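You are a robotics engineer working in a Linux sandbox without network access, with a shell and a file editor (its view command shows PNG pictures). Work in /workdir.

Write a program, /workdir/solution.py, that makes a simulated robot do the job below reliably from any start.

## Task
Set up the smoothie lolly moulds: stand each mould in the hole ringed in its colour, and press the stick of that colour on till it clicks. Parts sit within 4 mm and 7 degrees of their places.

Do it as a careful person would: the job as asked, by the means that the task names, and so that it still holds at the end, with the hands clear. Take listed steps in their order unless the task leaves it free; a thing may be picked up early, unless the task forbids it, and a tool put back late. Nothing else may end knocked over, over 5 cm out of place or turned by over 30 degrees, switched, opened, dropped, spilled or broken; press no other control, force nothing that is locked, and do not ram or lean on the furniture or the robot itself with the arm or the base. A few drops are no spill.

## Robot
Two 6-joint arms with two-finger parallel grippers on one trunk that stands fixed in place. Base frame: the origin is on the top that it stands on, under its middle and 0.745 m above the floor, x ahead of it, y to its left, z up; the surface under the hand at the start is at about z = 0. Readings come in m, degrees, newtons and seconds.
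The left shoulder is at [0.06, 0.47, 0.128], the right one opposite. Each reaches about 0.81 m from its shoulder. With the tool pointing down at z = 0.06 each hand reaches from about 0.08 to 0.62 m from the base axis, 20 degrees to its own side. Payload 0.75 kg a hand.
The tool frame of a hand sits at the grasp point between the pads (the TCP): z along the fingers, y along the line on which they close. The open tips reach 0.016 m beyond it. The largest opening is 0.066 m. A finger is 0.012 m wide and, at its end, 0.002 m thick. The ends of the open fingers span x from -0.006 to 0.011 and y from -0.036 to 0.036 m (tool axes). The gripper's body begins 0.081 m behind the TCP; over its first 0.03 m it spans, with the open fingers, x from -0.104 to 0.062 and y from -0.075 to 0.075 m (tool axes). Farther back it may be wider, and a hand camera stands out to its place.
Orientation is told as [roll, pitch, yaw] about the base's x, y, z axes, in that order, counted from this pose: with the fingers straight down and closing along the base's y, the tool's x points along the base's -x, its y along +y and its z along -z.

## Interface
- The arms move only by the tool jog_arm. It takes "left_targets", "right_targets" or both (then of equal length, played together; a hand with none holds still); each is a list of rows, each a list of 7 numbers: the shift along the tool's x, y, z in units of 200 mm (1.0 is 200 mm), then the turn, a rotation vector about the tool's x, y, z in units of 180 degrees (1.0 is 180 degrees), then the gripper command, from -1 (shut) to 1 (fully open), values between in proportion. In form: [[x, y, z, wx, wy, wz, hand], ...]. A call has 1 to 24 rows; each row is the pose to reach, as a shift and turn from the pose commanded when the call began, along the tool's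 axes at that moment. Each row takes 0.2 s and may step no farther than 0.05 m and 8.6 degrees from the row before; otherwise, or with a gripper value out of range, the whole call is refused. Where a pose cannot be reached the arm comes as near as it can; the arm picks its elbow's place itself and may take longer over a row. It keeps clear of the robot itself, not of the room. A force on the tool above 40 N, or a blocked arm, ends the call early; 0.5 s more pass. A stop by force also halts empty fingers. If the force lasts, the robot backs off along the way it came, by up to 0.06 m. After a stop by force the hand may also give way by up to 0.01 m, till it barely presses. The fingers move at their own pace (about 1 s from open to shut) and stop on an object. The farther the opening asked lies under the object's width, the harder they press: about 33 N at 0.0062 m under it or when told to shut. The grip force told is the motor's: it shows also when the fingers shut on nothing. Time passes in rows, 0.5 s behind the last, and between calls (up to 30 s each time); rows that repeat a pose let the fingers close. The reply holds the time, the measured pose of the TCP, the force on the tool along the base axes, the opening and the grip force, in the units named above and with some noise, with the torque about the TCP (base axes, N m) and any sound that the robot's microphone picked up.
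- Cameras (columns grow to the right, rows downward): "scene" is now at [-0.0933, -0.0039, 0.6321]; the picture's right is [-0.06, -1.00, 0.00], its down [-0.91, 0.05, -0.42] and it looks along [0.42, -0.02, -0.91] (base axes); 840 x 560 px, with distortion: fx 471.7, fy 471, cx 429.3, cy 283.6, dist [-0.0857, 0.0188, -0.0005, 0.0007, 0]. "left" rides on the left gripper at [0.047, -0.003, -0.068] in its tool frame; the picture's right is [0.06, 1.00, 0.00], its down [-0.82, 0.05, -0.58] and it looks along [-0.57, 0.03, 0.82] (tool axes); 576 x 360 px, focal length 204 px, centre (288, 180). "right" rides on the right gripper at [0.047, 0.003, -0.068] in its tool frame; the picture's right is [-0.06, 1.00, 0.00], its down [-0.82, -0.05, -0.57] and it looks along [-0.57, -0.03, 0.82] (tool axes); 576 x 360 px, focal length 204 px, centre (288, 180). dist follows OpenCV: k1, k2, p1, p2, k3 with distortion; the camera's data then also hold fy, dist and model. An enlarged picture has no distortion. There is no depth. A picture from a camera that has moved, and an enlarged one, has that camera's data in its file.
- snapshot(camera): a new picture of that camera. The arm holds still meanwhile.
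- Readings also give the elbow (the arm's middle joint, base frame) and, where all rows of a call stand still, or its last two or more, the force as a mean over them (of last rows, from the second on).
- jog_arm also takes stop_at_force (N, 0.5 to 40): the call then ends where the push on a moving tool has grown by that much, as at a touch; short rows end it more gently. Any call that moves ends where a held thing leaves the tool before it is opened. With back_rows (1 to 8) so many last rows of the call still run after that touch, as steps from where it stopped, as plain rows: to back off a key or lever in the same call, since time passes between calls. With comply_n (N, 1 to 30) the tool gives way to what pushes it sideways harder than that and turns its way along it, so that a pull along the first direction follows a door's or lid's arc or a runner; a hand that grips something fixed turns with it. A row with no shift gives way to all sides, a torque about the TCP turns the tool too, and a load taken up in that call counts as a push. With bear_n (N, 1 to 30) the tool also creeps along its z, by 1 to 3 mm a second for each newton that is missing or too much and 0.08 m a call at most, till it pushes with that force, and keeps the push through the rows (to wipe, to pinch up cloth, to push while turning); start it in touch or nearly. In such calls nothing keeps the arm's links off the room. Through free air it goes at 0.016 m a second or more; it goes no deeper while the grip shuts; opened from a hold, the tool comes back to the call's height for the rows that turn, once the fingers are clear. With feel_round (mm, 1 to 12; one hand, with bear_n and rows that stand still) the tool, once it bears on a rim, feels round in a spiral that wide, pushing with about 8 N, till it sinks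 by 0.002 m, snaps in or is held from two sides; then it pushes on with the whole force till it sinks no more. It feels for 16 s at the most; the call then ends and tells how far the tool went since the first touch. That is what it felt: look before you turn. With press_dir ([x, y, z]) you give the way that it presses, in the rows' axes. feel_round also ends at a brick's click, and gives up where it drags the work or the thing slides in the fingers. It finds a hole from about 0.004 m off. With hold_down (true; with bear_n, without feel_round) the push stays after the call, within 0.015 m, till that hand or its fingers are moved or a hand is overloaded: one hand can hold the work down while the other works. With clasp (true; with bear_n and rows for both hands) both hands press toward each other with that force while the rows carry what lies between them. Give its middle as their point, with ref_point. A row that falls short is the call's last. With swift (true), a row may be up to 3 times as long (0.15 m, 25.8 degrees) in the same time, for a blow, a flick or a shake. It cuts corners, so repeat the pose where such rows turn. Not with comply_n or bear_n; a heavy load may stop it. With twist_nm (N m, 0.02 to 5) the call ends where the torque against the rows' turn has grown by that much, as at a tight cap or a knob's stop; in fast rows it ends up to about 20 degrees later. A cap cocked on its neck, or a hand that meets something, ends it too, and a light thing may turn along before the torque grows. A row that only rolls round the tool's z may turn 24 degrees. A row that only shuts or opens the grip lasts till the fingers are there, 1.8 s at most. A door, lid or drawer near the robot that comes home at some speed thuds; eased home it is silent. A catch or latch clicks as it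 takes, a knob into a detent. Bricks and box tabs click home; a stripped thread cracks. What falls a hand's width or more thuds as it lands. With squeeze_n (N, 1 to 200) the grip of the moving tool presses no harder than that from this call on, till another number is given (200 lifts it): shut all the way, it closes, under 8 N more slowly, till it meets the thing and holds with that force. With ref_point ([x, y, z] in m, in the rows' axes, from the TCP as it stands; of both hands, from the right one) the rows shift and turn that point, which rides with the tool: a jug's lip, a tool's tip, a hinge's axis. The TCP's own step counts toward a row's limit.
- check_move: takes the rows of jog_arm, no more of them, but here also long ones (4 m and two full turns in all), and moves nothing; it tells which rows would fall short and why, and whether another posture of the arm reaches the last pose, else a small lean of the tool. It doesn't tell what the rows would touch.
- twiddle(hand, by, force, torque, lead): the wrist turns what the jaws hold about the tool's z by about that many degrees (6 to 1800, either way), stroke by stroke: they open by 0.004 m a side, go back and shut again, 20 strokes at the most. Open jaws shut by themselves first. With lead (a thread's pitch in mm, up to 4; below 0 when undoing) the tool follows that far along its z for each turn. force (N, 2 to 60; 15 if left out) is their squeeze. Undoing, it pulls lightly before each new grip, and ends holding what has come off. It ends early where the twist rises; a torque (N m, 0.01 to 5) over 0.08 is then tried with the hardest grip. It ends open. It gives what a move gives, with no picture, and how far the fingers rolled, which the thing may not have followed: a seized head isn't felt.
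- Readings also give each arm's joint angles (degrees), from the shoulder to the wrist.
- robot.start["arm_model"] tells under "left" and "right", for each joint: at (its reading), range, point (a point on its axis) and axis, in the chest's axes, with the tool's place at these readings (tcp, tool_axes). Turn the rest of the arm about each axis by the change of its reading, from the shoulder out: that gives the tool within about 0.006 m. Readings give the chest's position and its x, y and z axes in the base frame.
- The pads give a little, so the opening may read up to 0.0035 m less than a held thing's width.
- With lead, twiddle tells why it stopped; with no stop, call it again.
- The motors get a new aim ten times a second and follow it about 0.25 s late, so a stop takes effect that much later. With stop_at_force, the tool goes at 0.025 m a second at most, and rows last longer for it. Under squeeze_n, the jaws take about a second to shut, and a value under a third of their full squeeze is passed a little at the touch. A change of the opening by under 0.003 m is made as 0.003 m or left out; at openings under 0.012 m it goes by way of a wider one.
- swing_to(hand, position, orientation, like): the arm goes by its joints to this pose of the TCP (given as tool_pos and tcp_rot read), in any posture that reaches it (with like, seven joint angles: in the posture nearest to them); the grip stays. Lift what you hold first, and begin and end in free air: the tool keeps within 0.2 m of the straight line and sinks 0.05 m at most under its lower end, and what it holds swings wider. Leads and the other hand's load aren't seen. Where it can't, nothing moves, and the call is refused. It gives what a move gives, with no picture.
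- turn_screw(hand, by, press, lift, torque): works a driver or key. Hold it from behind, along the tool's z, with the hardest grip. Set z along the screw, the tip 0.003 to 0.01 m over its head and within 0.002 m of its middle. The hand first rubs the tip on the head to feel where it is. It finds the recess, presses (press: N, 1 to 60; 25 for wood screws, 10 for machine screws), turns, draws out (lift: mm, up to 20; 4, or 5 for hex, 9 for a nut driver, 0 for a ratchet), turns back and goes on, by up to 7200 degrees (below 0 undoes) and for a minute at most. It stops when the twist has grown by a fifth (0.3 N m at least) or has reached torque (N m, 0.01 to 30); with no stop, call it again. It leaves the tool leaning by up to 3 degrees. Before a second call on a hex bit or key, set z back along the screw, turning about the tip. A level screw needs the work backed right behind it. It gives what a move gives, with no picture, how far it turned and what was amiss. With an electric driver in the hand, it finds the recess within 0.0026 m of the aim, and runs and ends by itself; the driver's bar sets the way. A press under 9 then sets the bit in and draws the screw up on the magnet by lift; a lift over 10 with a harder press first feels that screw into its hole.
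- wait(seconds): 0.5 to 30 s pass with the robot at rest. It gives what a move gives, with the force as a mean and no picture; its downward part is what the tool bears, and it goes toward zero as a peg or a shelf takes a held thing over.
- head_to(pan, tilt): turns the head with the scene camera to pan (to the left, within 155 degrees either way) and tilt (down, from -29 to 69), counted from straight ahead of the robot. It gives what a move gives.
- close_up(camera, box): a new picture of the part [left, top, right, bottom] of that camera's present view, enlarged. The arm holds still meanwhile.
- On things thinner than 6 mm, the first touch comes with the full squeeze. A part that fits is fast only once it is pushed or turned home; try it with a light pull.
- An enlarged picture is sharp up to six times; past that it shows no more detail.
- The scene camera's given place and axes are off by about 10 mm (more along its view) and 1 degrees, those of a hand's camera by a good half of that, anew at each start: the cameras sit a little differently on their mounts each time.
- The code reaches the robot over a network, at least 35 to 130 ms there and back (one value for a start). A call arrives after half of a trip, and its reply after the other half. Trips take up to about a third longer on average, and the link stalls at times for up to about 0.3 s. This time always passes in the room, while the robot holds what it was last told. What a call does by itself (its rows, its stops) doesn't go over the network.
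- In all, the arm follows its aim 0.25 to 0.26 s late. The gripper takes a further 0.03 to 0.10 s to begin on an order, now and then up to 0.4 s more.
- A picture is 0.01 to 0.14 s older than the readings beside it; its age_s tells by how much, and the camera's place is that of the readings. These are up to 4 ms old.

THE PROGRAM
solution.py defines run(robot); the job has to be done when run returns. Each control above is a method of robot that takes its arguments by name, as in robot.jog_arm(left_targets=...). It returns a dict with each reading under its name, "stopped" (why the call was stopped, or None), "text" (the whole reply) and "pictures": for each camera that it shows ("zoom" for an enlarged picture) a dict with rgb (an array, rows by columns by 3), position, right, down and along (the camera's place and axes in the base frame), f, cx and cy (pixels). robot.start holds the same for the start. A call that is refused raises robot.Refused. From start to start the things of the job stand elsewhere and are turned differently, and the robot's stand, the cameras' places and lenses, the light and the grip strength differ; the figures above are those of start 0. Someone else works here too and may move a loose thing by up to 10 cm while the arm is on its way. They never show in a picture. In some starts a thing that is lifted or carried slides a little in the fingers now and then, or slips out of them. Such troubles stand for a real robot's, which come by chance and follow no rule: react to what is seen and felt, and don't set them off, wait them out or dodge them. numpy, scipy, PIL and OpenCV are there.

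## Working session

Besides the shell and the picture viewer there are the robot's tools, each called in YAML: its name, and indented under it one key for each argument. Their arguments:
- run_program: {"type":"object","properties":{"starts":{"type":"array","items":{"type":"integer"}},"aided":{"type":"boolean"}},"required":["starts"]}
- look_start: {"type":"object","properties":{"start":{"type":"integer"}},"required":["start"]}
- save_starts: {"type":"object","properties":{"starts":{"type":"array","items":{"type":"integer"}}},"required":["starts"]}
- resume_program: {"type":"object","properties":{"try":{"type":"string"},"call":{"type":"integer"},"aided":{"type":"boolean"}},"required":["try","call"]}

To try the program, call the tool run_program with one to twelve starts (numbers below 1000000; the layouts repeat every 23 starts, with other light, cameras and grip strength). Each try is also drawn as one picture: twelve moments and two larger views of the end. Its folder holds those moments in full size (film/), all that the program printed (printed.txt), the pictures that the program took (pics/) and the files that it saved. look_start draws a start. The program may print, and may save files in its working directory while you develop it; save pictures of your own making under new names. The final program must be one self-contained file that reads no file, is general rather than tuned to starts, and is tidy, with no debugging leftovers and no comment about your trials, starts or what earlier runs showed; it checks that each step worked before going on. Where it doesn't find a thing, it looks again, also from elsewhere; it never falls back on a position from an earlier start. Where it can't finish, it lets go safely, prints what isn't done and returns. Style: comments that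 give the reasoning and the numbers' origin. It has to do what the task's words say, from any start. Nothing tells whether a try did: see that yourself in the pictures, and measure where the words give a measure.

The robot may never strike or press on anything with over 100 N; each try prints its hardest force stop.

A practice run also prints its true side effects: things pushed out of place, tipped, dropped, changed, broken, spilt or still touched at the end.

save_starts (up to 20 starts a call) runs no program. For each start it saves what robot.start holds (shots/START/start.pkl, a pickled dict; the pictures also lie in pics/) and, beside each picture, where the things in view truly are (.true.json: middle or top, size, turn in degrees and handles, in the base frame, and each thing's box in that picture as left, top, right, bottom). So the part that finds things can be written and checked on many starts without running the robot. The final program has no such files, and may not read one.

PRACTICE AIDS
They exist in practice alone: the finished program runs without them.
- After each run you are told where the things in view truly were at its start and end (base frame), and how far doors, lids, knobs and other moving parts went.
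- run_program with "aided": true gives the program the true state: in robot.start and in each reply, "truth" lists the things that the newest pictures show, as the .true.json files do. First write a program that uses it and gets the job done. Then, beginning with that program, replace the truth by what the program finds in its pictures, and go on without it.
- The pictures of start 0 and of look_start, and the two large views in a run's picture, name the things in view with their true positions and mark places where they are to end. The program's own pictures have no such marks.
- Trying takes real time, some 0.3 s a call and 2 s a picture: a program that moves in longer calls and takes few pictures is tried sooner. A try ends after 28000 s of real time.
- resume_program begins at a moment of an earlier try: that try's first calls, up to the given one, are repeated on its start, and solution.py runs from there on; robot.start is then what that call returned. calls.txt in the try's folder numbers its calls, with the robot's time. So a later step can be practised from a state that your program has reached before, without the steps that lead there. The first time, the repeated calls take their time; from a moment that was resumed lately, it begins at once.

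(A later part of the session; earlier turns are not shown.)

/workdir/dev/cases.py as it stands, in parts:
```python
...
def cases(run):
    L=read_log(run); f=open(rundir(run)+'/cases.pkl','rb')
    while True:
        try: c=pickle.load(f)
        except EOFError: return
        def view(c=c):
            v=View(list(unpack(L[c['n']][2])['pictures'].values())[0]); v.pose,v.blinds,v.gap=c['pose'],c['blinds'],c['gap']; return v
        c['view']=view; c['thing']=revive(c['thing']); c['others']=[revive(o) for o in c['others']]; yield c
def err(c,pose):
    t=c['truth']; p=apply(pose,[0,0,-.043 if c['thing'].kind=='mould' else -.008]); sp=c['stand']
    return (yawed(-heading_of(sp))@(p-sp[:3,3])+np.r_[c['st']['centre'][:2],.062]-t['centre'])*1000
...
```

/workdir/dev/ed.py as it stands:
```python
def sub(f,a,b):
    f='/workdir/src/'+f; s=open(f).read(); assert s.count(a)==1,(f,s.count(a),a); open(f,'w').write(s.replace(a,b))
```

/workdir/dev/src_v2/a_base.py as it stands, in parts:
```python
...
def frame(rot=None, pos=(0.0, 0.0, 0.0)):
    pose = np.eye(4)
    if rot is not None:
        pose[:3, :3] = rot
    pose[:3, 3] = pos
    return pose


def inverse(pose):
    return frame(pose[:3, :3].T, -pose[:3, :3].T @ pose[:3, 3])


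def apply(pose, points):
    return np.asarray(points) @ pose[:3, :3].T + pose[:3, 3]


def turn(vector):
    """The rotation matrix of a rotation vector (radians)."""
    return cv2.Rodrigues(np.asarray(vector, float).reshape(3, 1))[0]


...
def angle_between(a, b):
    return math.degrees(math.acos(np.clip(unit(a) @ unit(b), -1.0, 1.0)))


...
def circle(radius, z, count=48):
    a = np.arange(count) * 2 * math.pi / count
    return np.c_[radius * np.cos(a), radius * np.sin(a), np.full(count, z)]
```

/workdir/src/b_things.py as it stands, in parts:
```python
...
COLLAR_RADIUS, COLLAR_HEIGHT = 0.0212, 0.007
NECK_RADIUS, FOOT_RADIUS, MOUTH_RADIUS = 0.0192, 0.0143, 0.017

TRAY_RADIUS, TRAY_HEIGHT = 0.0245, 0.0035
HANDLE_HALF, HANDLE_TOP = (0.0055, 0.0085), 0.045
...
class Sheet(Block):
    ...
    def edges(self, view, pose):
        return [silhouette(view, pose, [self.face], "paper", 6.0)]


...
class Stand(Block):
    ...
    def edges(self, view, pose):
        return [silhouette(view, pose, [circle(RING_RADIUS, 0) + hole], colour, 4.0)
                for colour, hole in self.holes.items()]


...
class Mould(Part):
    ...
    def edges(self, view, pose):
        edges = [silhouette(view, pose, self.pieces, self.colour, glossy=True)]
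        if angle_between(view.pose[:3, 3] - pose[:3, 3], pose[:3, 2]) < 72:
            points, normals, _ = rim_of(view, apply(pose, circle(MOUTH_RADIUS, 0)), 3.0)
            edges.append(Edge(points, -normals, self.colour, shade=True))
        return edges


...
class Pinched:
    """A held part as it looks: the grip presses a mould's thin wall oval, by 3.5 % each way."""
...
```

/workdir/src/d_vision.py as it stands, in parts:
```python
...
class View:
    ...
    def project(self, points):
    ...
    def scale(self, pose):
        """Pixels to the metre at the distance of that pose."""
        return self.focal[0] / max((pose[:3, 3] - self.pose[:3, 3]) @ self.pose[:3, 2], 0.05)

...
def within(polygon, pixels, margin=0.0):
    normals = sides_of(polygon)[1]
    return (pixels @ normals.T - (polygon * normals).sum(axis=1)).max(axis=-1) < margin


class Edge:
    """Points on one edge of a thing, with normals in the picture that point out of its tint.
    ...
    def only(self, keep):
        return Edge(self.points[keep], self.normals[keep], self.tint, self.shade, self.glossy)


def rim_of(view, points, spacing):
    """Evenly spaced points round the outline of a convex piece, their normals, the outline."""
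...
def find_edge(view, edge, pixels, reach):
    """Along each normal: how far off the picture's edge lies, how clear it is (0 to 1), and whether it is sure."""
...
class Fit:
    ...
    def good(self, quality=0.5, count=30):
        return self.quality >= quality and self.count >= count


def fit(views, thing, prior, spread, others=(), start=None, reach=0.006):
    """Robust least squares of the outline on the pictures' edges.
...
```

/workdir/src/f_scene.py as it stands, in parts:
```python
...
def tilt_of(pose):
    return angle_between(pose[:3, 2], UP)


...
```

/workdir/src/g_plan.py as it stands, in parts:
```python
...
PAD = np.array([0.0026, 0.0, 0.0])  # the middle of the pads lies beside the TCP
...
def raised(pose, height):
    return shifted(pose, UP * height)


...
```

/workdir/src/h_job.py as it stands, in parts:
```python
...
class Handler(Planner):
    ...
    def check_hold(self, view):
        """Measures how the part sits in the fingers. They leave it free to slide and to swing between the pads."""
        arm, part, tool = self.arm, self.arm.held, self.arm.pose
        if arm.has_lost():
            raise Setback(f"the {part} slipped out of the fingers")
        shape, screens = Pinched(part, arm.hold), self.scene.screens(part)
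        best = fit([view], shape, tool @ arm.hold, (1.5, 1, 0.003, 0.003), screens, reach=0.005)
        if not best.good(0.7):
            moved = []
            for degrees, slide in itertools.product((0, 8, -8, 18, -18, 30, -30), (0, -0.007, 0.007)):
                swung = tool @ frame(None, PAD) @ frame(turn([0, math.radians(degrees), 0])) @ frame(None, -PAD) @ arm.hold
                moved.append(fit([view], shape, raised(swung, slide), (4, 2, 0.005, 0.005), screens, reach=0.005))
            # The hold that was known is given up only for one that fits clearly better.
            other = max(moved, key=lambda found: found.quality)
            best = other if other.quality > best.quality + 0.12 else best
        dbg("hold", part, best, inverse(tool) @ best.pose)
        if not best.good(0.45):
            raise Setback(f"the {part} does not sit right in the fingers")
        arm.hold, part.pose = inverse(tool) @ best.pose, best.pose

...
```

View /tmp/a.png

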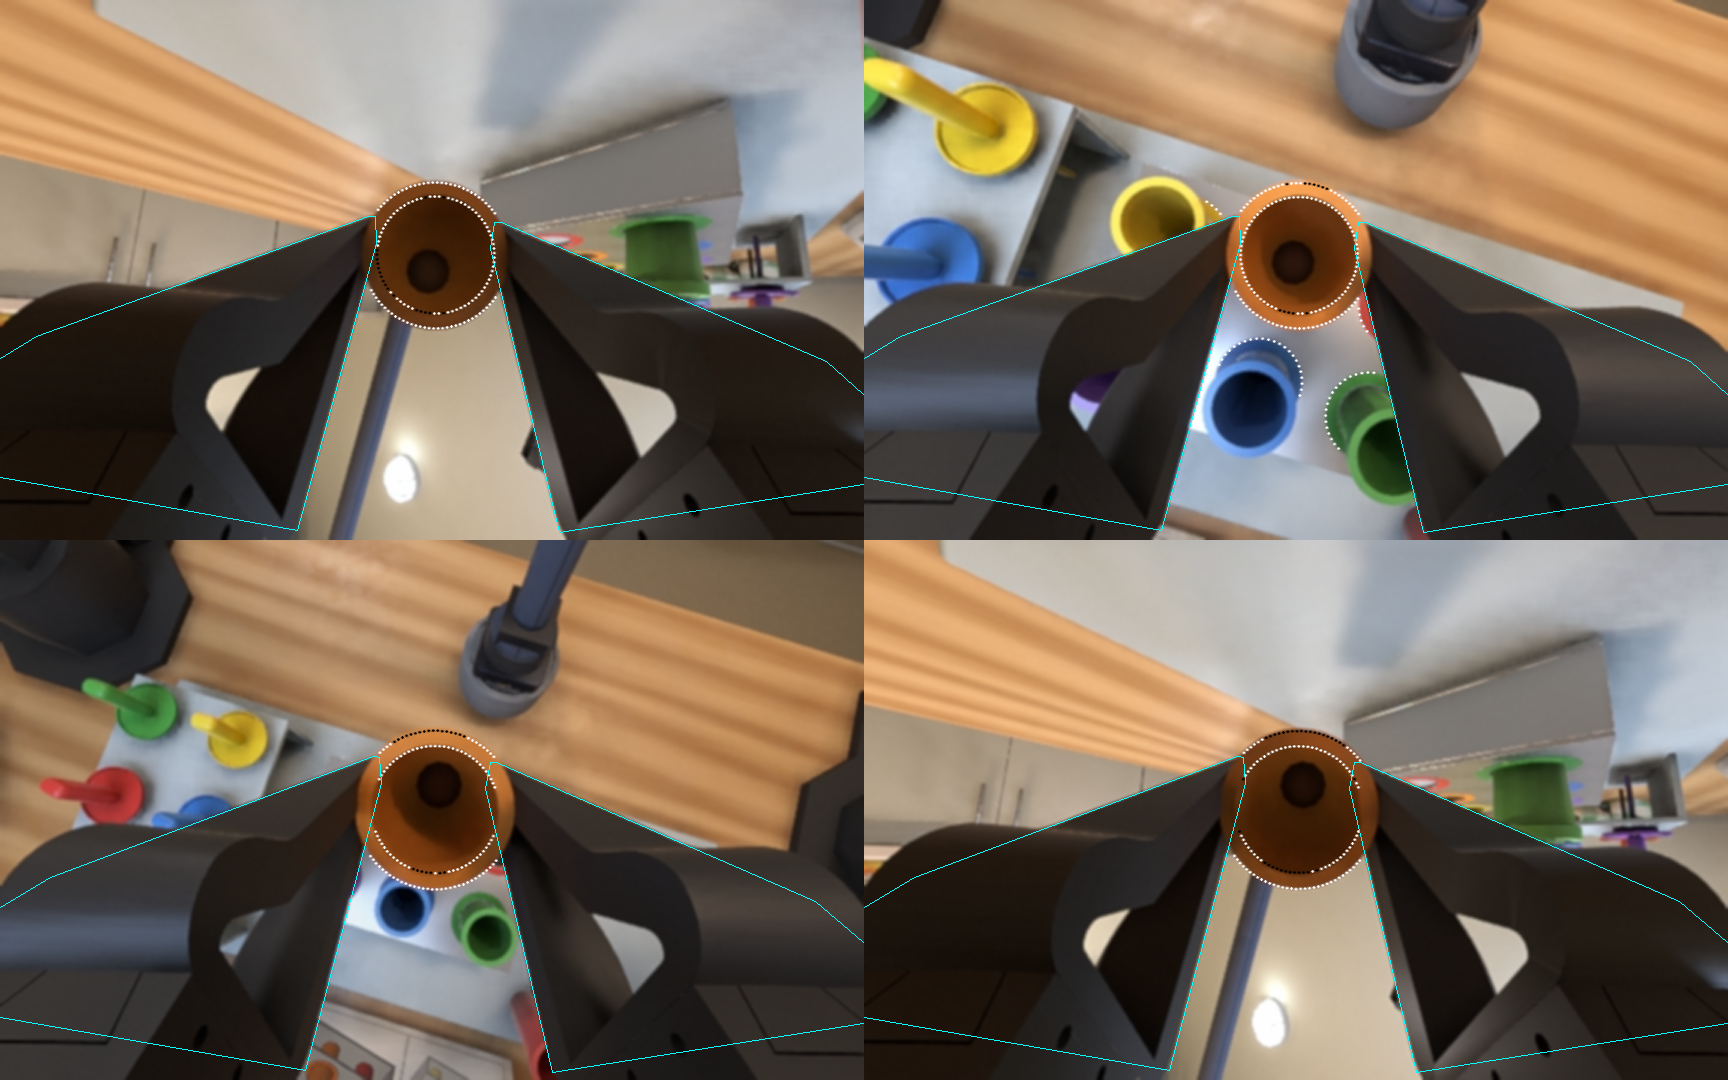

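View /tmp/b.png

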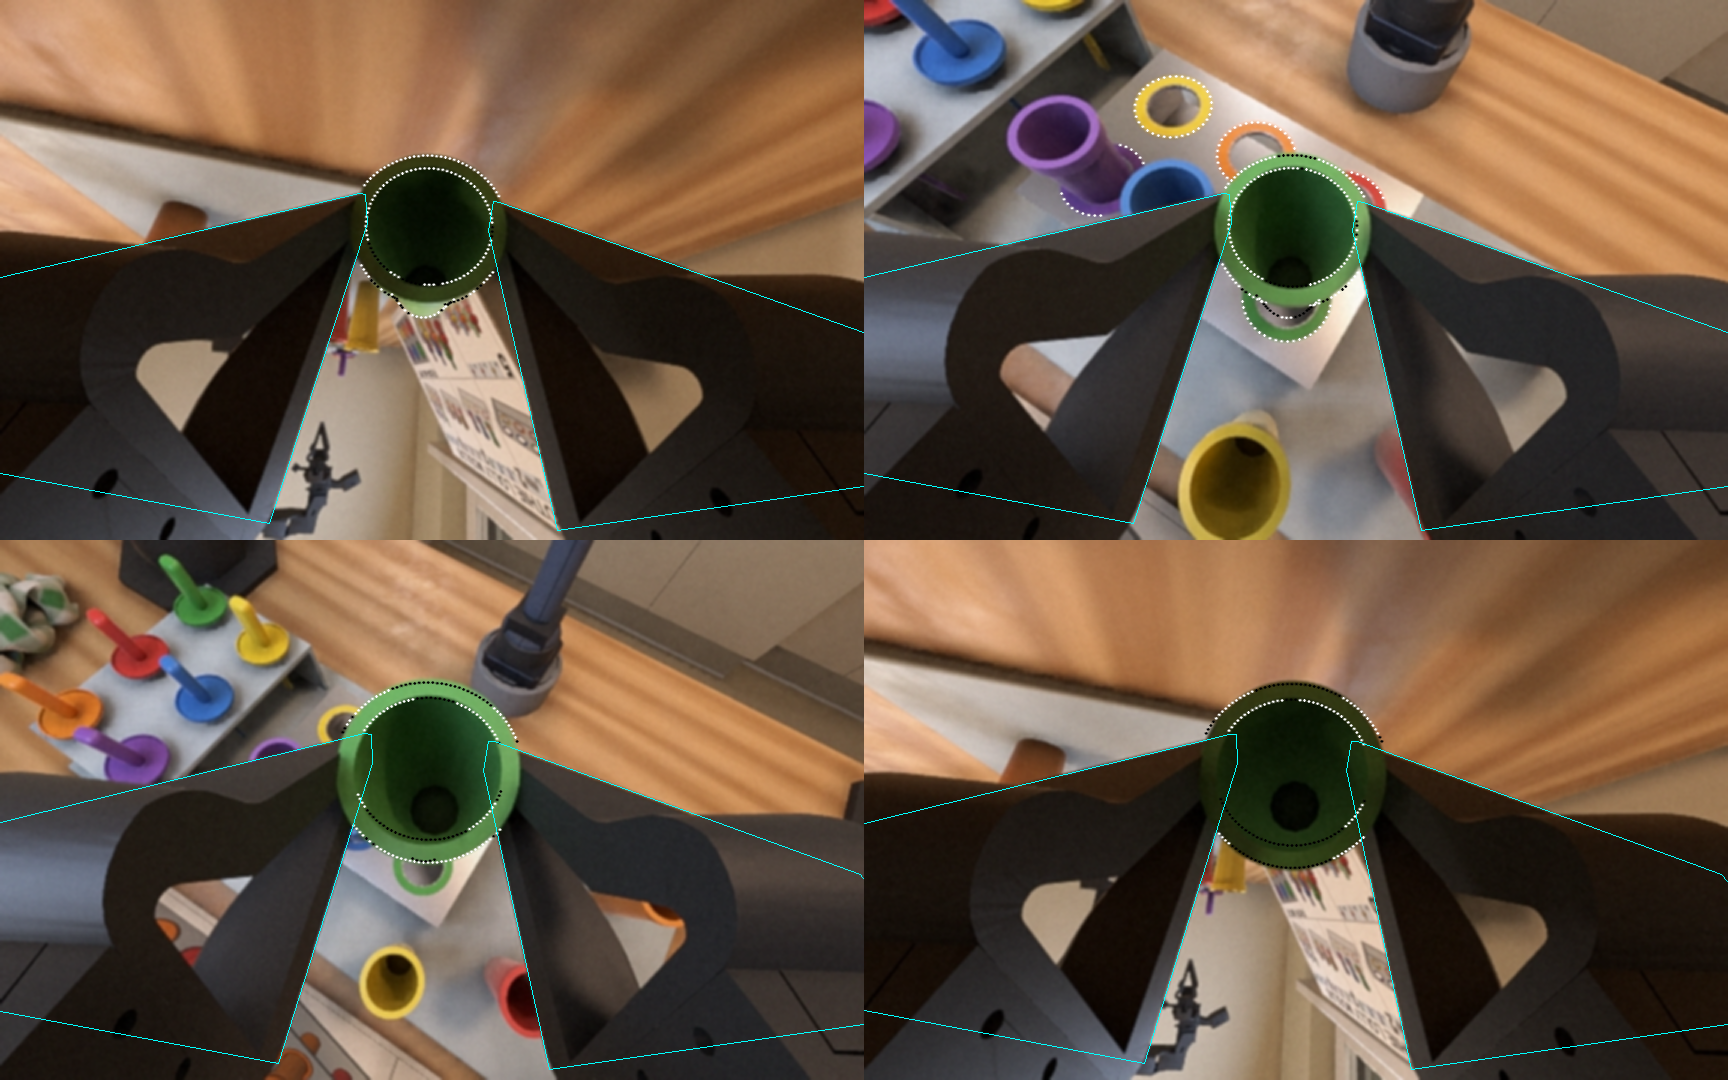

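```bash
cd /workdir/dev; cat bench.py; python3 - <<'E'
from cases import *
import glob
for d in sorted(glob.glob('/workdir/runs/017_*')):
    run='17_'+d.split('start')[1]
    for c in cases(run):
        if c['thing'].kind!='mould' or c['tag'] not in('hold',): continue
        pose=c['found']; a=angle_between(c['pose'][:3,3]-pose[:3,3],pose[:3,2])
        if a>9: continue
        v=c['view']()
        pts,nrm,_=rim_of(v,apply(pose,circle(0.012,-0.083)),2.0)
        mouth=rim_of(v,apply(pose,circle(MOUTH_RADIUS,0)),3)[2]
        e=Edge(pts,-nrm,c['thing'].colour,shade=True).only(within(mouth,v.project(pts),-4))
        off,cl,sure=find_edge(v,e,v.project(e.points),7)
        A=np.c_[e.normals,np.ones(len(off))][sure]
        if len(A)>8:
            x=np.linalg.lstsq(A,off[sure],rcond=None)[0]; s=v.scale(pose@frame(None,(0,0,-.083)))
            print(run,c['n'],c['thing'],f'ang{a:.1f}',len(off),sure.sum(),'shift mm',x[:2]/s*1000,'radius',round(12-x[2]/s*1000,2),'rms',(A@x-off[sure]).std().round(2),'tilt',round(tilt_of(pose),1),c['truth']['tilt'])
        else: print(run,c['n'],c['thing'],len(off),sure.sum())
E
```

```text
from cases import *
import load
RUNS=['14','15_47','15_48','15_56','15_62']
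def get(runs=RUNS):
    C=[]
    for r in runs:
        first=True
        for c in cases(r):
            if not c['truth']: continue
            c['run']=r; c['first']=c['tag']=='hold' and first; first=c['tag']!='hold' and c['tag']!='goal'
            if c['tag']!='confirm': c['v']=c['view'](); c['v'].rgb=c['v'].rgb.astype(np.float16); C.append(c)
    return C
def centred(c):
    tool=c['gap'][0]; h=inverse(tool)@c['prior']; th=c['thing']
    along=min((g[0] for g in th.grips),key=lambda a:np.linalg.norm(apply(h,[0,0,a])))
    return tool@shifted(h,[0,-apply(h,[0,0,along])[1],0])
def bench(C,kind,tag,spread=None,gloss=False,show=0,**k):
    old={n:getattr(load,n) for n in k}
    for n,v in k.items(): setattr(load,n,v)
    E=[]; last=None
    for c in C:
        if c['tag']!=tag or c['thing'].kind!=kind: continue
        th=type(c['thing'])(c['thing'].colour); pr=c['prior']; v=c['v']; v.rgb=v.rgb.astype(np.float32)
        if gloss:
            def edges(view,pose,th=th):
                e=type(th).edges(th,view,pose); e[0].glossy=True; return e
            th.edges=edges
        if tag=='hold':
            tool=c['gap'][0]; pr=centred(c) if c['first'] else tool@last; th=Pinched(th,inverse(tool)@pr)
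        f=load.fit([v],th,pr,spread or c['spread'],c['others'],reach=.005); e=err(c,f.pose); v.rgb=v.rgb.astype(np.float16)
        if tag=='hold': last=inverse(tool)@f.pose
        if c['run']=='15_62' and c['n'] in(206,208): continue
        E.append((np.hypot(*e[:2]),abs(e[2]),e[2],f.quality,abs(tilt_of(f.pose)-c['truth']['tilt'])))
        if show and np.linalg.norm(e)>show: print('  ',c['run'],c['n'],c['thing'].colour,e,round(f.quality,2))
    E=np.array(E)
    for n,v in old.items(): setattr(load,n,v)
    print(kind,tag,spread,gloss,k,f'n{len(E)} xy {np.sqrt((E[:,0]**2).mean()):.2f}/{E[:,0].max():.1f} z {np.sqrt((E[:,1]**2).mean()):.2f}/{E[:,1].max():.1f} bias {E[:,2].mean():.2f} q {E[:,3].mean():.3f}/{E[:,3].min():.2f} tilt {E[:,4].mean():.2f}',flush=True)Traceback (most recent call last):
  File "<stdin>", line 6, in <module>
AttributeError: 'Stand' object has no attribute 'kind'
```

```bash
cd /workdir/dev; python3 - <<'E'
from cases import *
import glob
for d in sorted(glob.glob('/workdir/runs/017_*')):
    run='17_'+d.split('start')[1]
    for c in cases(run):
        if c['tag'] not in('hold','spot') or c['thing'].kind!='mould': continue
        pose=c['found']; a=angle_between(c['pose'][:3,3]-pose[:3,3],pose[:3,2])
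        if a>11: continue
        v=c['view']()
        pts,nrm,_=rim_of(v,apply(pose,circle(0.012,-0.083)),2.0)
        mouth=rim_of(v,apply(pose,circle(MOUTH_RADIUS,0)),3)[2]
        e=Edge(pts,-nrm,c['thing'].colour,shade=True).only(within(mouth,v.project(pts),-4))
        if len(e.points)<8: continue
        off,cl,sure=find_edge(v,e,v.project(e.points),7)
        A=np.c_[e.normals,np.ones(len(off))][sure]
        if len(A)>8:
            x=np.linalg.lstsq(A,off[sure],rcond=None)[0]; s=v.scale(pose@frame(None,(0,0,-.083)))
            print(run,c['n'],c['tag'],c['thing'],f'ang{a:.1f}',len(off),sure.sum(),'shift mm',x[:2]/s*1000,'radius',round(12-x[2]/s*1000,2),'rms',(A@x-off[sure]).std().round(2),'tilt',round(tilt_of(pose),1),c['truth']['tilt'])
        else: print(run,c['n'],c['tag'],c['thing'],len(off),sure.sum())
E
```

```text
17_73 210 hold orange mould ang7.5 44 44 shift mm [-0.1 -0.4] radius 12.09 rms 0.21 tilt 85.6 86
17_73 214 hold orange mould ang7.4 44 44 shift mm [-0.7 -3.4] radius 12.69 rms 2.38 tilt 0.4 4
17_73 219 hold orange mould ang4.9 46 25 shift mm [ 1.2 -1.4] radius 12.58 rms 2.57 tilt 1.0 15
17_73 223 hold orange mould 46 7
17_73 256 hold orange mould ang3.1 44 44 shift mm [-0.6 -0.3] radius 12.1 rms 0.19 tilt 85.5 85
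17_73 260 hold orange mould ang3.0 44 44 shift mm [-0.7 -0.4] radius 12.08 rms 0.17 tilt 0.6 0
17_73 264 hold orange mould ang3.0 44 44 shift mm [-0.9 -0.1] radius 12.21 rms 0.17 tilt 0.3 1
17_73 268 spot orange mould ang2.0 33 33 shift mm [0.1 0.3] radius 12.12 rms 0.1 tilt 0.4 0
17_76 213 spot orange mould ang7.6 30 30 shift mm [-0.3 -1.6] radius 12.23 rms 0.09 tilt 0.2 1
17_84 198 hold orange mould ang10.3 46 46 shift mm [-0.7 -0.5] radius 12.17 rms 0.21 tilt 85.7 86
17_84 202 hold orange mould ang10.5 46 46 shift mm [-0.8 -1. ] radius 12.17 rms 0.23 tilt 0.8 0
17_84 205 hold orange mould ang10.8 46 46 shift mm [-1.  -1.6] radius 12.18 rms 0.25 tilt 0.6 1
17_84 211 spot orange mould ang6.6 34 34 shift mm [-0.  -0.7] radius 12.2 rms 0.1 tilt 0.3 0
17_91 191 spot green mould ang9.6 23 23 shift mm [-0.  -0.4] radius 12.18 rms 0.09 tilt 0.2 0
```

```bash
cd /workdir/dev; python3 - <<'E'
from ed import sub
sub('b_things.py','''NECK_RADIUS, FOOT_RADIUS, MOUTH_RADIUS = 0.0192, 0.0143, 0.017
''','''NECK_RADIUS, FOOT_RADIUS, MOUTH_RADIUS = 0.0192, 0.0143, 0.017
FLOOR_RADIUS, FLOOR_DEPTH = 0.01215, 0.083
''')
sub('b_things.py','''            points, normals, _ = rim_of(view, apply(pose, circle(MOUTH_RADIUS, 0)), 3.0)
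            edges.append(Edge(points, -normals, self.colour, shade=True))
''','''            points, normals, mouth = rim_of(view, apply(pose, circle(MOUTH_RADIUS, 0)), 3.0)
            edges.append(Edge(points, -normals, self.colour, shade=True))
            # Seen along its axis, only the dark floor within tells how it leans.
            points, normals, _ = rim_of(view, apply(pose, circle(FLOOR_RADIUS, -FLOOR_DEPTH)), 2.0)
            edges.append(Edge(points, -normals, self.colour, shade=True).only(within(mouth, view.project(points), -4)))
''')
sub('h_job.py','''        if not best.good(0.7):
            moved = []''','''        if not best.good(0.85):
            moved = []''')
E
cat > t_hold.py <<'E'
from cases import *
def hold(c):
    view=c['view'](); part=c['thing']; tool=c['gap'][0]; h=inverse(tool)@c['prior']
    shape, screens = Pinched(part, h), c['others']
    best = fit([view], shape, tool @ h, (1.5, 1, 0.003, 0.003), screens, reach=0.005); first=best
    if not best.good(0.85):
        moved = []
        for degrees, slide in itertools.product((0, 8, -8, 18, -18, 30, -30), (0, -0.007, 0.007)):
            swung = tool @ frame(None, PAD) @ frame(turn([0, math.radians(degrees), 0])) @ frame(None, -PAD) @ h
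            moved.append(fit([view], shape, raised(swung, slide), (4, 2, 0.005, 0.005), screens, reach=0.005))
        other = max(moved, key=lambda found: found.quality)
        best = other if other.quality > best.quality + 0.12 else best
    return best,first
for run in sys.argv[1:]:
    for c in cases(run):
        if c['tag']=='hold' and c['truth']:
            b,f=hold(c); e=err(c,b.pose); e0=err(c,c['found']); dt=abs(tilt_of(b.pose)-c['truth']['tilt']); dt0=abs(tilt_of(c['found'])-c['truth']['tilt'])
            if max(dt,dt0)>2 or max(np.linalg.norm(e),np.linalg.norm(e0))>2.5 or b is not f: print(run,c['n'],c['thing'],f'q{b.quality:.2f}/{f.quality:.2f}',e,round(tilt_of(b.pose),1),'was',e0,round(tilt_of(c['found']),1),'true',c['truth']['tilt'])
E
python3 t_hold.py 17_73 17_91 17_84 17_82 17_85 17_80 & python3 t_hold.py 17_69 17_70 17_76 17_77 17_89 > /tmp/o2; wait; cat /tmp/o2
```

```text
17_73 191 orange mould q0.81/0.81 [-1.5 -1.9 -2.6] 85.4 was [-1.4 -1.9 -2.5] 85.4 true 84
17_73 210 orange mould q0.94/0.94 [-2.1 -1.3  0.5] 85.4 was [-2.  -1.3  0.7] 85.6 true 86
17_73 214 orange mould q0.98/0.98 [-0.8 -0.5 -1.9] 3.5 was [ 1.8  0.1 -1.5] 0.4 true 4
17_73 219 orange mould q0.97/0.63 [-0.5 -0.6 -2.1] 14.8 was [ 8.9 -0.5 -3.7] 1.0 true 15
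17_73 223 orange mould q0.97/0.61 [-2.4 -1.2  0.5] 71.6 was [-5.8 -1.2  9.4] 85.2 true 72
17_73 256 orange mould q0.90/0.90 [-2.  -1.4  1.1] 85.3 was [-1.8 -1.6  1.2] 85.5 true 85
17_73 424 orange stick q0.70/0.70 [0.3 1.6 1.4] 6.4 was [0.4 1.3 1. ] 4.9 true 2
17_73 428 orange stick q0.73/0.73 [0.6 0.6 1. ] 0.3 was [0.6 0.6 1. ] 0.2 true 4
17_91 94 blue mould q0.86/0.72 [-3.1  1.7 -1.1] 88.4 was [-1.2 -0.3  0.2] 86.2 true 84
17_91 133 green mould q0.92/0.78 [-0.5  0.1 -1.6] 4.4 was [ 2.5  1.6 -0.1] 0.6 true 5
17_91 139 green mould q0.74/0.74 [4.8 1.3 0.3] 3.1 was [4.9 1.2 0.3] 2.9 true 11
17_91 143 green mould q0.87/0.68 [-1.1 -1.4  0.5] 75.2 was [-2.1 -0.9  7. ] 84.4 true 75
17_82 168 green mould q0.92/0.92 [ 0.8 -1.5 -2.8] 84.8 was [ 0.8 -1.5 -2.8] 84.7 true 85
17_82 172 green mould q0.93/0.93 [-2.2 -0.8 -2.6] 0.7 was [-2.2 -0.9 -2.6] 0.6 true 0
17_82 178 green mould q0.94/0.94 [-1.6 -1.1 -2.4] 0.7 was [-1.6 -1.1 -2.4] 0.7 true 1
17_82 204 yellow mould q0.94/0.82 [ 0.6  0.5 -1.2] 1.2 was [-0.7 -1.1 -0.4] 1.5 true 1
17_82 383 red stick q0.66/0.66 [-0.7 -0.2 -0.9] 0.9 was [-0.7 -0.2 -0.9] 0.9 true 3
17_82 386 red stick q0.68/0.68 [ 0.3  0.1 -1. ] 1.3 was [ 0.3  0.1 -1. ] 1.3 true 4
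17_85 208 orange mould q0.69/0.46 [ 1.3 -3.1 -4.7] 114.0 was [ 1.8 -5.7 -7.8] 117.9 true 123
17_85 211 orange mould q0.52/0.52 [ 1.6 -5.9 -6.1] 118.4 was [ 1.6 -5.9 -6.1] 118.4 true 128
17_80 69 purple mould q0.88/0.88 [0.9 2.6 1. ] 0.2 was [0.9 2.6 1. ] 0.2 true 0
17_76 283 blue stick q0.54/0.54 [ 0.5  1.8 -2.3] 0.5 was [ 0.5  1.8 -2.3] 0.5 true 1
17_77 116 green mould q0.98/0.80 [-0.2 -1.2 -1.7] 85.9 was [-0.3 -1.3 -3.1] 85.6 true 85
17_77 251 green stick q0.72/0.20 [-0.   1.3 -0.1] 1.1 was [-0.   1.2 -0.2] 0.9 true 0
```

```bash
cd /workdir; grep -n -B12 -A4 "SETBACK" runs/017_start80/dbg.txt | cut -c1-200; echo ------; grep -n -B5 -A3 "SETBACK" runs/017_start82/dbg.txt | cut -c1-200; echo; grep "red-" runs/017_start82/dbg.txt | cut -c1-200; echo -----; grep -E "orange|SETB|EVENT|MOVED" runs/017_start85/dbg.txt | cut -c1-200
```

```text
154-[326 p90] spot red-stick q0.95 n87 d[-0.2 -0.3  1.1] tilt0.3 TRUE-err[-0.3 -0.2 -1.1] t0
155-[328 p90] at grasp [-0.8  0.3  0.1]
156-[329 p90] gripped 0.0109 32.7
157-[331 p91] hold red-stick q0.96 n87 d[0.2 0.5 0.7] tilt0.3 TRUE-err[-0.2  0.2 -0.4] t0 [ 1.8 -0.  21.5] h90/l0.5
158-[333 p92] hold red-stick q0.80 n73 d[ 0.  -0.   0.1] tilt0.9 TRUE-err[ 0.6  0.3 -0.7] t2 [ 1.8 -0.1 21.4] h90/l0.9
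159-[333 p92] goal red-mould q1.00 n13 d[0.4 0.2 0. ] tilt0.6 TRUE-err[ 0.6 -0.8 -0. ] t0
160-[335 p92] over goal [-0.4 -0.8 -2. ]
161-[337 p93] hold red-stick q0.76 n69 d[ 0.  -0.   0.1] tilt0.5 TRUE-err[-0.3 -0.1 -0.3] t1 [ 1.8 -0.1 21.3] h90/l1.3
162-[337 p93] goal red-mould q1.00 n4 d[-0.7 -0.3 -0. ] tilt0.6 TRUE-err[-0.5 -1.3 -0.1] t0
163-[343 p93] entered [ 0.  -0.1  7. ]
164-[344 p93] pressed 12 [-0.3  0.8  5.9] {'snap'}
165-[348 p94] spot red-lolly q0.48 n40 d[-1.3 -3.2 -0. ] tilt1.0 TRUE-err[-1.3 -2.3  4.7] t0
166:[348 p94] SETBACK the red lolly is not where it was expected
167-[351 p96] stand q0.95 n290 [ 0.1  0.1 -0. ]
168-[352 p97] confirm purple-lolly q0.94 n169 d[ 1.2 -0.5  0.3] tilt0.3 TRUE-err[ 0.9 -1.  -1.6] t0
169-[353 p98] confirm blue-lolly q0.95 n165 d[ 0.7 -0.5  0.2] tilt0.2 TRUE-err[ 1.1 -0.2 -1.7] t0
170-[354 p99] confirm green-lolly q0.90 n146 d[ 0.4 -0.1  0. ] tilt0.3 TRUE-err[ 1.1 -0.6 -1.5] t0
------
69-[130 p66] goal stand q1.00 n201 d[-0.   0.3  0.6] tilt0.1
70-[134 p66] set down [ 0.7  0.2 -0.9]
71-[137 p67] spot blue-mould q0.93 n105 d[ 0.9  0.2 -1.8] tilt1.6 TRUE-err[-1.   0.7  0.6] t0
72-[137 p67] carry green-mould left 2.208 [388.2 294.2  26.5] h-268/l45.0 [312.   41.6 104. ] h0/l-180.0
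73-[140 p68] spot green-mould q0.26 n40 d[-0.2 -0.9  0.1] tilt85.0 TRUE-err[-0.8  0.8 -0.1] t85
74:[140 p68] SETBACK the green mould is not where it was expected
75-[145 p70] stand q1.00 n500 [ 0.1 -0.   0. ]
76-[146 p71] confirm purple-mould q0.98 n223 d[-0.4  0.1  0.1] tilt0.7 TRUE-err[-0.7  0.2  0.8] t0
77-[147 p72] confirm blue-mould q0.99 n223 d[-0.5 -0.2  0. ] tilt0.3 TRUE-err[-0.2  0.2  0.6] t0

[12 p10] locate red-stick q0.96 n185 tilt0.5 TRUE-err[ 0.3 -0.  -0.9] t0 0.03483 2
[18 p16] locate red-mould q0.95 n304 tilt0.7 TRUE-err[ 0.6 -0.1 -0.3] t0 0.05813 2
[151 p76] confirm red-mould q0.95 n294 d[ 0.1 -0.1 -0.1] tilt0.6 TRUE-err[ 0.6 -0.1 -0.4] t0
[157 p82] confirm red-stick q0.96 n186 d[ 0.3 -0.3 -0.4] tilt0.5 TRUE-err[ 0.5 -0.2 -1.3] t0
[253 p101] carry red-mould left 0.003254 [354.6 124.8  91.7] h-45/l0.0 [244.1  41.2 104. ] h0/l-180.0
[255 p102] spot red-mould q0.98 n120 d[ 0.4  0.2 -0.6] tilt0.3 TRUE-err[ 0.4  0.4 -1. ] t0
[257 p103] spot red-mould q0.97 n144 d[-0.  -0.3  0.5] tilt0.5 TRUE-err[ 0.1  0.1 -0.4] t0
[263 p104] hold red-mould q0.98 n147 d[ 0.3 -0.2 -0.3] tilt1.6 TRUE-err[ 1.  -0.1 -1. ] t1 [ 1.6  0.1 -5. ] h-50/l-0.7
[265 p105] hold red-mould q0.95 n138 d[ 0.   0.  -0.1] tilt0.3 TRUE-err[ 0.3 -0.3 -1.1] t1 [ 1.6  0.1 -5. ] h-50/l-0.8
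[267 p106] hold red-mould q0.97 n118 d[-0.1  0.1  0.2] tilt0.4 TRUE-err[-0.1 -0.3 -0.8] t1 [ 1.7  0.  -5.2] h-50/l-0.8
[278 p107] spot red-mould q0.93 n100 d[ 0.9 -0.2 -0.3] tilt1.2 TRUE-err[-0.2  0.7 -0.9] t0
[368 p125] carry red-stick right 1.357 [ 300.4 -279.4  107.2] h81/l24.0 [244.5  41.2 103.1] h0/l-180.0
[370 p126] spot red-stick q0.86 n78 d[-0.8  0.1 -0.6] tilt0.2 TRUE-err[-0.5  0.1 -1.5] t0
[372 p127] spot red-stick q0.91 n95 d[0.4 0.2 0.6] tilt0.4 TRUE-err[-0.1  0.2 -0.8] t0
[381 p128] hold red-stick q0.97 n102 d[0.  0.1 0.8] tilt0.7 TRUE-err[-0.1 -0.1  0.1] t1 [11.2  0.  20.2] h-270/l23.9
[383 p129] hold red-stick q0.66 n68 d[ 0.1  0.1 -5.3] tilt0.9 TRUE-err[-0.7 -0.2 -0.9] t3 [13.2  0.  25.1] h-270/l22.8
[383 p129] goal red-mould q0.94 n91 d[-0.4  0.5  0.1] tilt1.1 TRUE-err[-0.5  1.1 -0.7] t0
[386 p130] hold red-stick q0.68 n60 d[-0.   0.3 -0.2] tilt1.3 TRUE-err[ 0.3  0.1 -1. ] t4 [13.   0.  25.4] h90/l22.1
[386 p130] goal red-mould q0.91 n71 d[-0.4  0.5  0.7] tilt1.1 TRUE-err[-0.5  1.2 -0.2] t0
[400 p131] spot red-lolly q0.92 n82 d[  3.  -10.8   3.3] tilt0.4 TRUE-err[-0.4  0.2 -2.3] t0
[469 p151] confirm red-lolly q0.91 n134 d[ 1.2 -0.9  0.5] tilt0.3 TRUE-err[ 0.7 -0.7 -1.9] t0
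-----
[11 p9] locate orange-stick q0.94 n177 tilt0.5 TRUE-err[ 0.1 -0.  -0.6] t0 0.02484 5
[19 p17] locate orange-mould q0.74 n178 tilt85.3 TRUE-err[-0.9 -0.6  0.3] t85 0.01608 8
[197 p65] carry orange-mould left 4.618 [169.6 361.4  23.8] h-93/l-30.0 [336.6 367.2  21.6] h-90/l95.0
[200 p66] spot orange-mould q1.00 n124 d[-0.1  0.5 -0.2] tilt85.2 TRUE-err[-0.8 -0.1 -0. ] t85
[202 p67] spot orange-mould q0.97 n162 d[-0.2  0.7 -0.3] tilt85.2 TRUE-err[-0.7  0.6 -0.4] t85
[208 p68] hold orange-mould q0.52 n87 d[  1.5  -8.6 -34.6] tilt117.9 TRUE-err[ 1.8 -5.7 -7.8] t123 [27.1  1.8 56.8] h-180/l-148.2
[208 p68] SETBACK the orange mould cannot be set down there as it sits in the fingers
[211 p69] hold orange-mould q0.52 n87 d[-0.2  0.4  1. ] tilt118.4 TRUE-err[ 1.6 -5.9 -6.1] t128 [28.   1.6 56.1] h-180/l-148.6
[211 p69] SETBACK there is no place to put the orange mould down
[216 p69] MOVED orange lolly mould jog_arm [0.198, 0.237, 0.063] 128 32 -> [0.198, 0.22, 0.03] 85 -9
[230 p81] confirm orange-stick q0.94 n178 d[ 0.  -0.1 -0.2] tilt0.5 TRUE-err[ 0.2 -0.1 -0.8] t0
[232 p83] locate orange-mould q0.80 n188 tilt85.6 TRUE-err[-0.2 -0.2  0.4] t85 0.02024 7
[242 p83] carry orange-mould left 3.696 [192.  251.6  35. ] h86/l-45.0 [183.4   9.7 104. ] h0/l180.0
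[246 p84] spot orange-mould q0.88 n99 d[ 0.2  0.8 -0.4] tilt85.6 TRUE-err[-0.   0.5  0.1] t85
[248 p85] spot orange-mould q0.82 n120 d[-0.2 -0.2  0.2] tilt86.0 TRUE-err[-0.4  0.3  0.6] t85
[252 p86] hold orange-mould q0.97 n141 d[ 0.1 -0.3 -1. ] tilt86.5 TRUE-err[-0.7 -0.4 -0. ] t86 [-0.3 -0.1  0.7] h1/l-41.0
[256 p87] hold orange-mould q0.88 n129 d[-0.1 -1.3 -0.6] tilt0.2 TRUE-err[-0.9 -1.6 -1.1] t1 [-0.9 -0.2  2. ] h1/l-40.5
[262 p88] hold orange-mould q0.94 n103 d[-0.1 -0.1 -0.2] tilt0.5 TRUE-err[ 0.  -2.  -0.9] t0 [-0.8 -0.3  2.2] h1/l-40.0
[267 p89] spot orange-mould q0.96 n158 d[ 0.5  1.1 -1.7] tilt0.1 TRUE-err[0.2 0.8 0.5] t0
[410 p124] carry orange-stick right 3.337 [ 312.7 -243.1  107.9] h-257/l36.0 [183.5  10.6 104.5] h0/l180.0
[412 p125] spot orange-stick q0.82 n55 d[-0.5 -1.1  0.1] tilt0.6 TRUE-err[-0.5 -1.2 -0.5] t0
[414 p126] spot orange-stick q0.80 n86 d[-0.4  0.9 -0.4] tilt0.6 TRUE-err[-0.8 -0.3 -0.8] t0
[419 p127] hold orange-stick q0.86 n126 d[0.2 0.7 0.5] tilt0.5 TRUE-err[-0.6  0.3 -0.7] t0 [15.6 -0.2 16.9] h-270/l35.7
[422 p128] hold orange-stick q0.79 n116 d[ 0.1 -0.3  0. ] tilt0.5 TRUE-err[0.3 0.1 0.4] t0 [15.9 -0.2 16.7] h90/l-36.0
[422 p128] goal orange-mould q1.00 n42 d[ 0.7 -0.8 -0.1] tilt0.1 TRUE-err[ 0.8 -1.   0.4] t0
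[425 p129] hold orange-stick q0.65 n81 d[ 0.1 -0.1  0.1] tilt0.3 TRUE-err[ 1.1 -0.1 -0.2] t1 [15.9 -0.3 16.5] h90/l36.1
[425 p129] goal orange-mould q1.00 n60 d[ 0.6 -0.4 -0.4] tilt0.1 TRUE-err[ 0.8 -0.5  0.1] t0
[435 p130] spot orange-lolly q0.72 n55 d[-1.2 -4.1  0.1] tilt1.0 TRUE-err[ 0.2 -0.   0.2] t0
[466 p143] confirm orange-lolly q0.91 n128 d[-0.5  0.2 -0.3] tilt0.6 TRUE-err[-0.3  0.1 -0.1] t0
```

```bash
cd /workdir; grep -E "carry .*-lolly" runs/017_*/dbg.txt | cut -c1-200; echo; grep -E "^\[(38[0-9]|39[0-9]|40[0-2]) " runs/017_start82/dbg.txt | cut -c1-200; echo; grep -hE "pressed" runs/017_*/dbg.txt | cut -c1-100 | awk '{print $4,$5,$6,$7,$8,$9}' | column -c 200; cd dev; python3 cases.py 17_82 1.5 0,0,576,360 140 383 386 400
```

```text
runs/017_start80/dbg.txt:[359 p104] carry red-lolly right 0.0446 [245.1 -64.8 132.7] h90/l0.0 [248.7 -66.9 104. ] h-1/l-180.0

[381 p128] hold red-stick q0.97 n102 d[0.  0.1 0.8] tilt0.7 TRUE-err[-0.1 -0.1  0.1] t1 [11.2  0.  20.2] h-270/l23.9
[383 p129] hold red-stick q0.66 n68 d[ 0.1  0.1 -5.3] tilt0.9 TRUE-err[-0.7 -0.2 -0.9] t3 [13.2  0.  25.1] h-270/l22.8
[383 p129] goal red-mould q0.94 n91 d[-0.4  0.5  0.1] tilt1.1 TRUE-err[-0.5  1.1 -0.7] t0
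[384 p129] over goal [-0.2  0.5  3. ]
[386 p130] hold red-stick q0.68 n60 d[-0.   0.3 -0.2] tilt1.3 TRUE-err[ 0.3  0.1 -1. ] t4 [13.   0.  25.4] h90/l22.1
[386 p130] goal red-mould q0.91 n71 d[-0.4  0.5  0.7] tilt1.1 TRUE-err[-0.5  1.2 -0.2] t0
[392 p130] entered [-1.4  1.8  8.1]
[393 p130] pressed 12 [1.4 3.8 1.7] set()
[394 p130] pressed 20 [1.7 6.2 1.2] set()
[395 p130] pressed 30 [ 1.4 13.9 -4.7] {'snap'}
[398 p130] MOVED red lolly mould jog_arm [0.242, 0.038, 0.062] 8 156 -> [0.243, 0.038, 0.061] 0 156
[398 p130] MOVED red lolly stick jog_arm [0.242, 0.043, 0.098] 8 -90 -> [0.243, 0.038, 0.097] 0 -90
[400 p131] spot red-lolly q0.92 n82 d[  3.  -10.8   3.3] tilt0.4 TRUE-err[-0.4  0.2 -2.3] t0
[400 p131] carry orange-stick right 0.7204 [ 374.5 -278.8  106.8] h-256/l12.0 [245.1 -27.4 104.2] h0/l-180.0
[402 p132] spot orange-stick q0.86 n65 d[-1.6  0.8 -1.1] tilt0.7 TRUE-err[-1.4  0.8 -1.8] t0
bash: column: command not found
```

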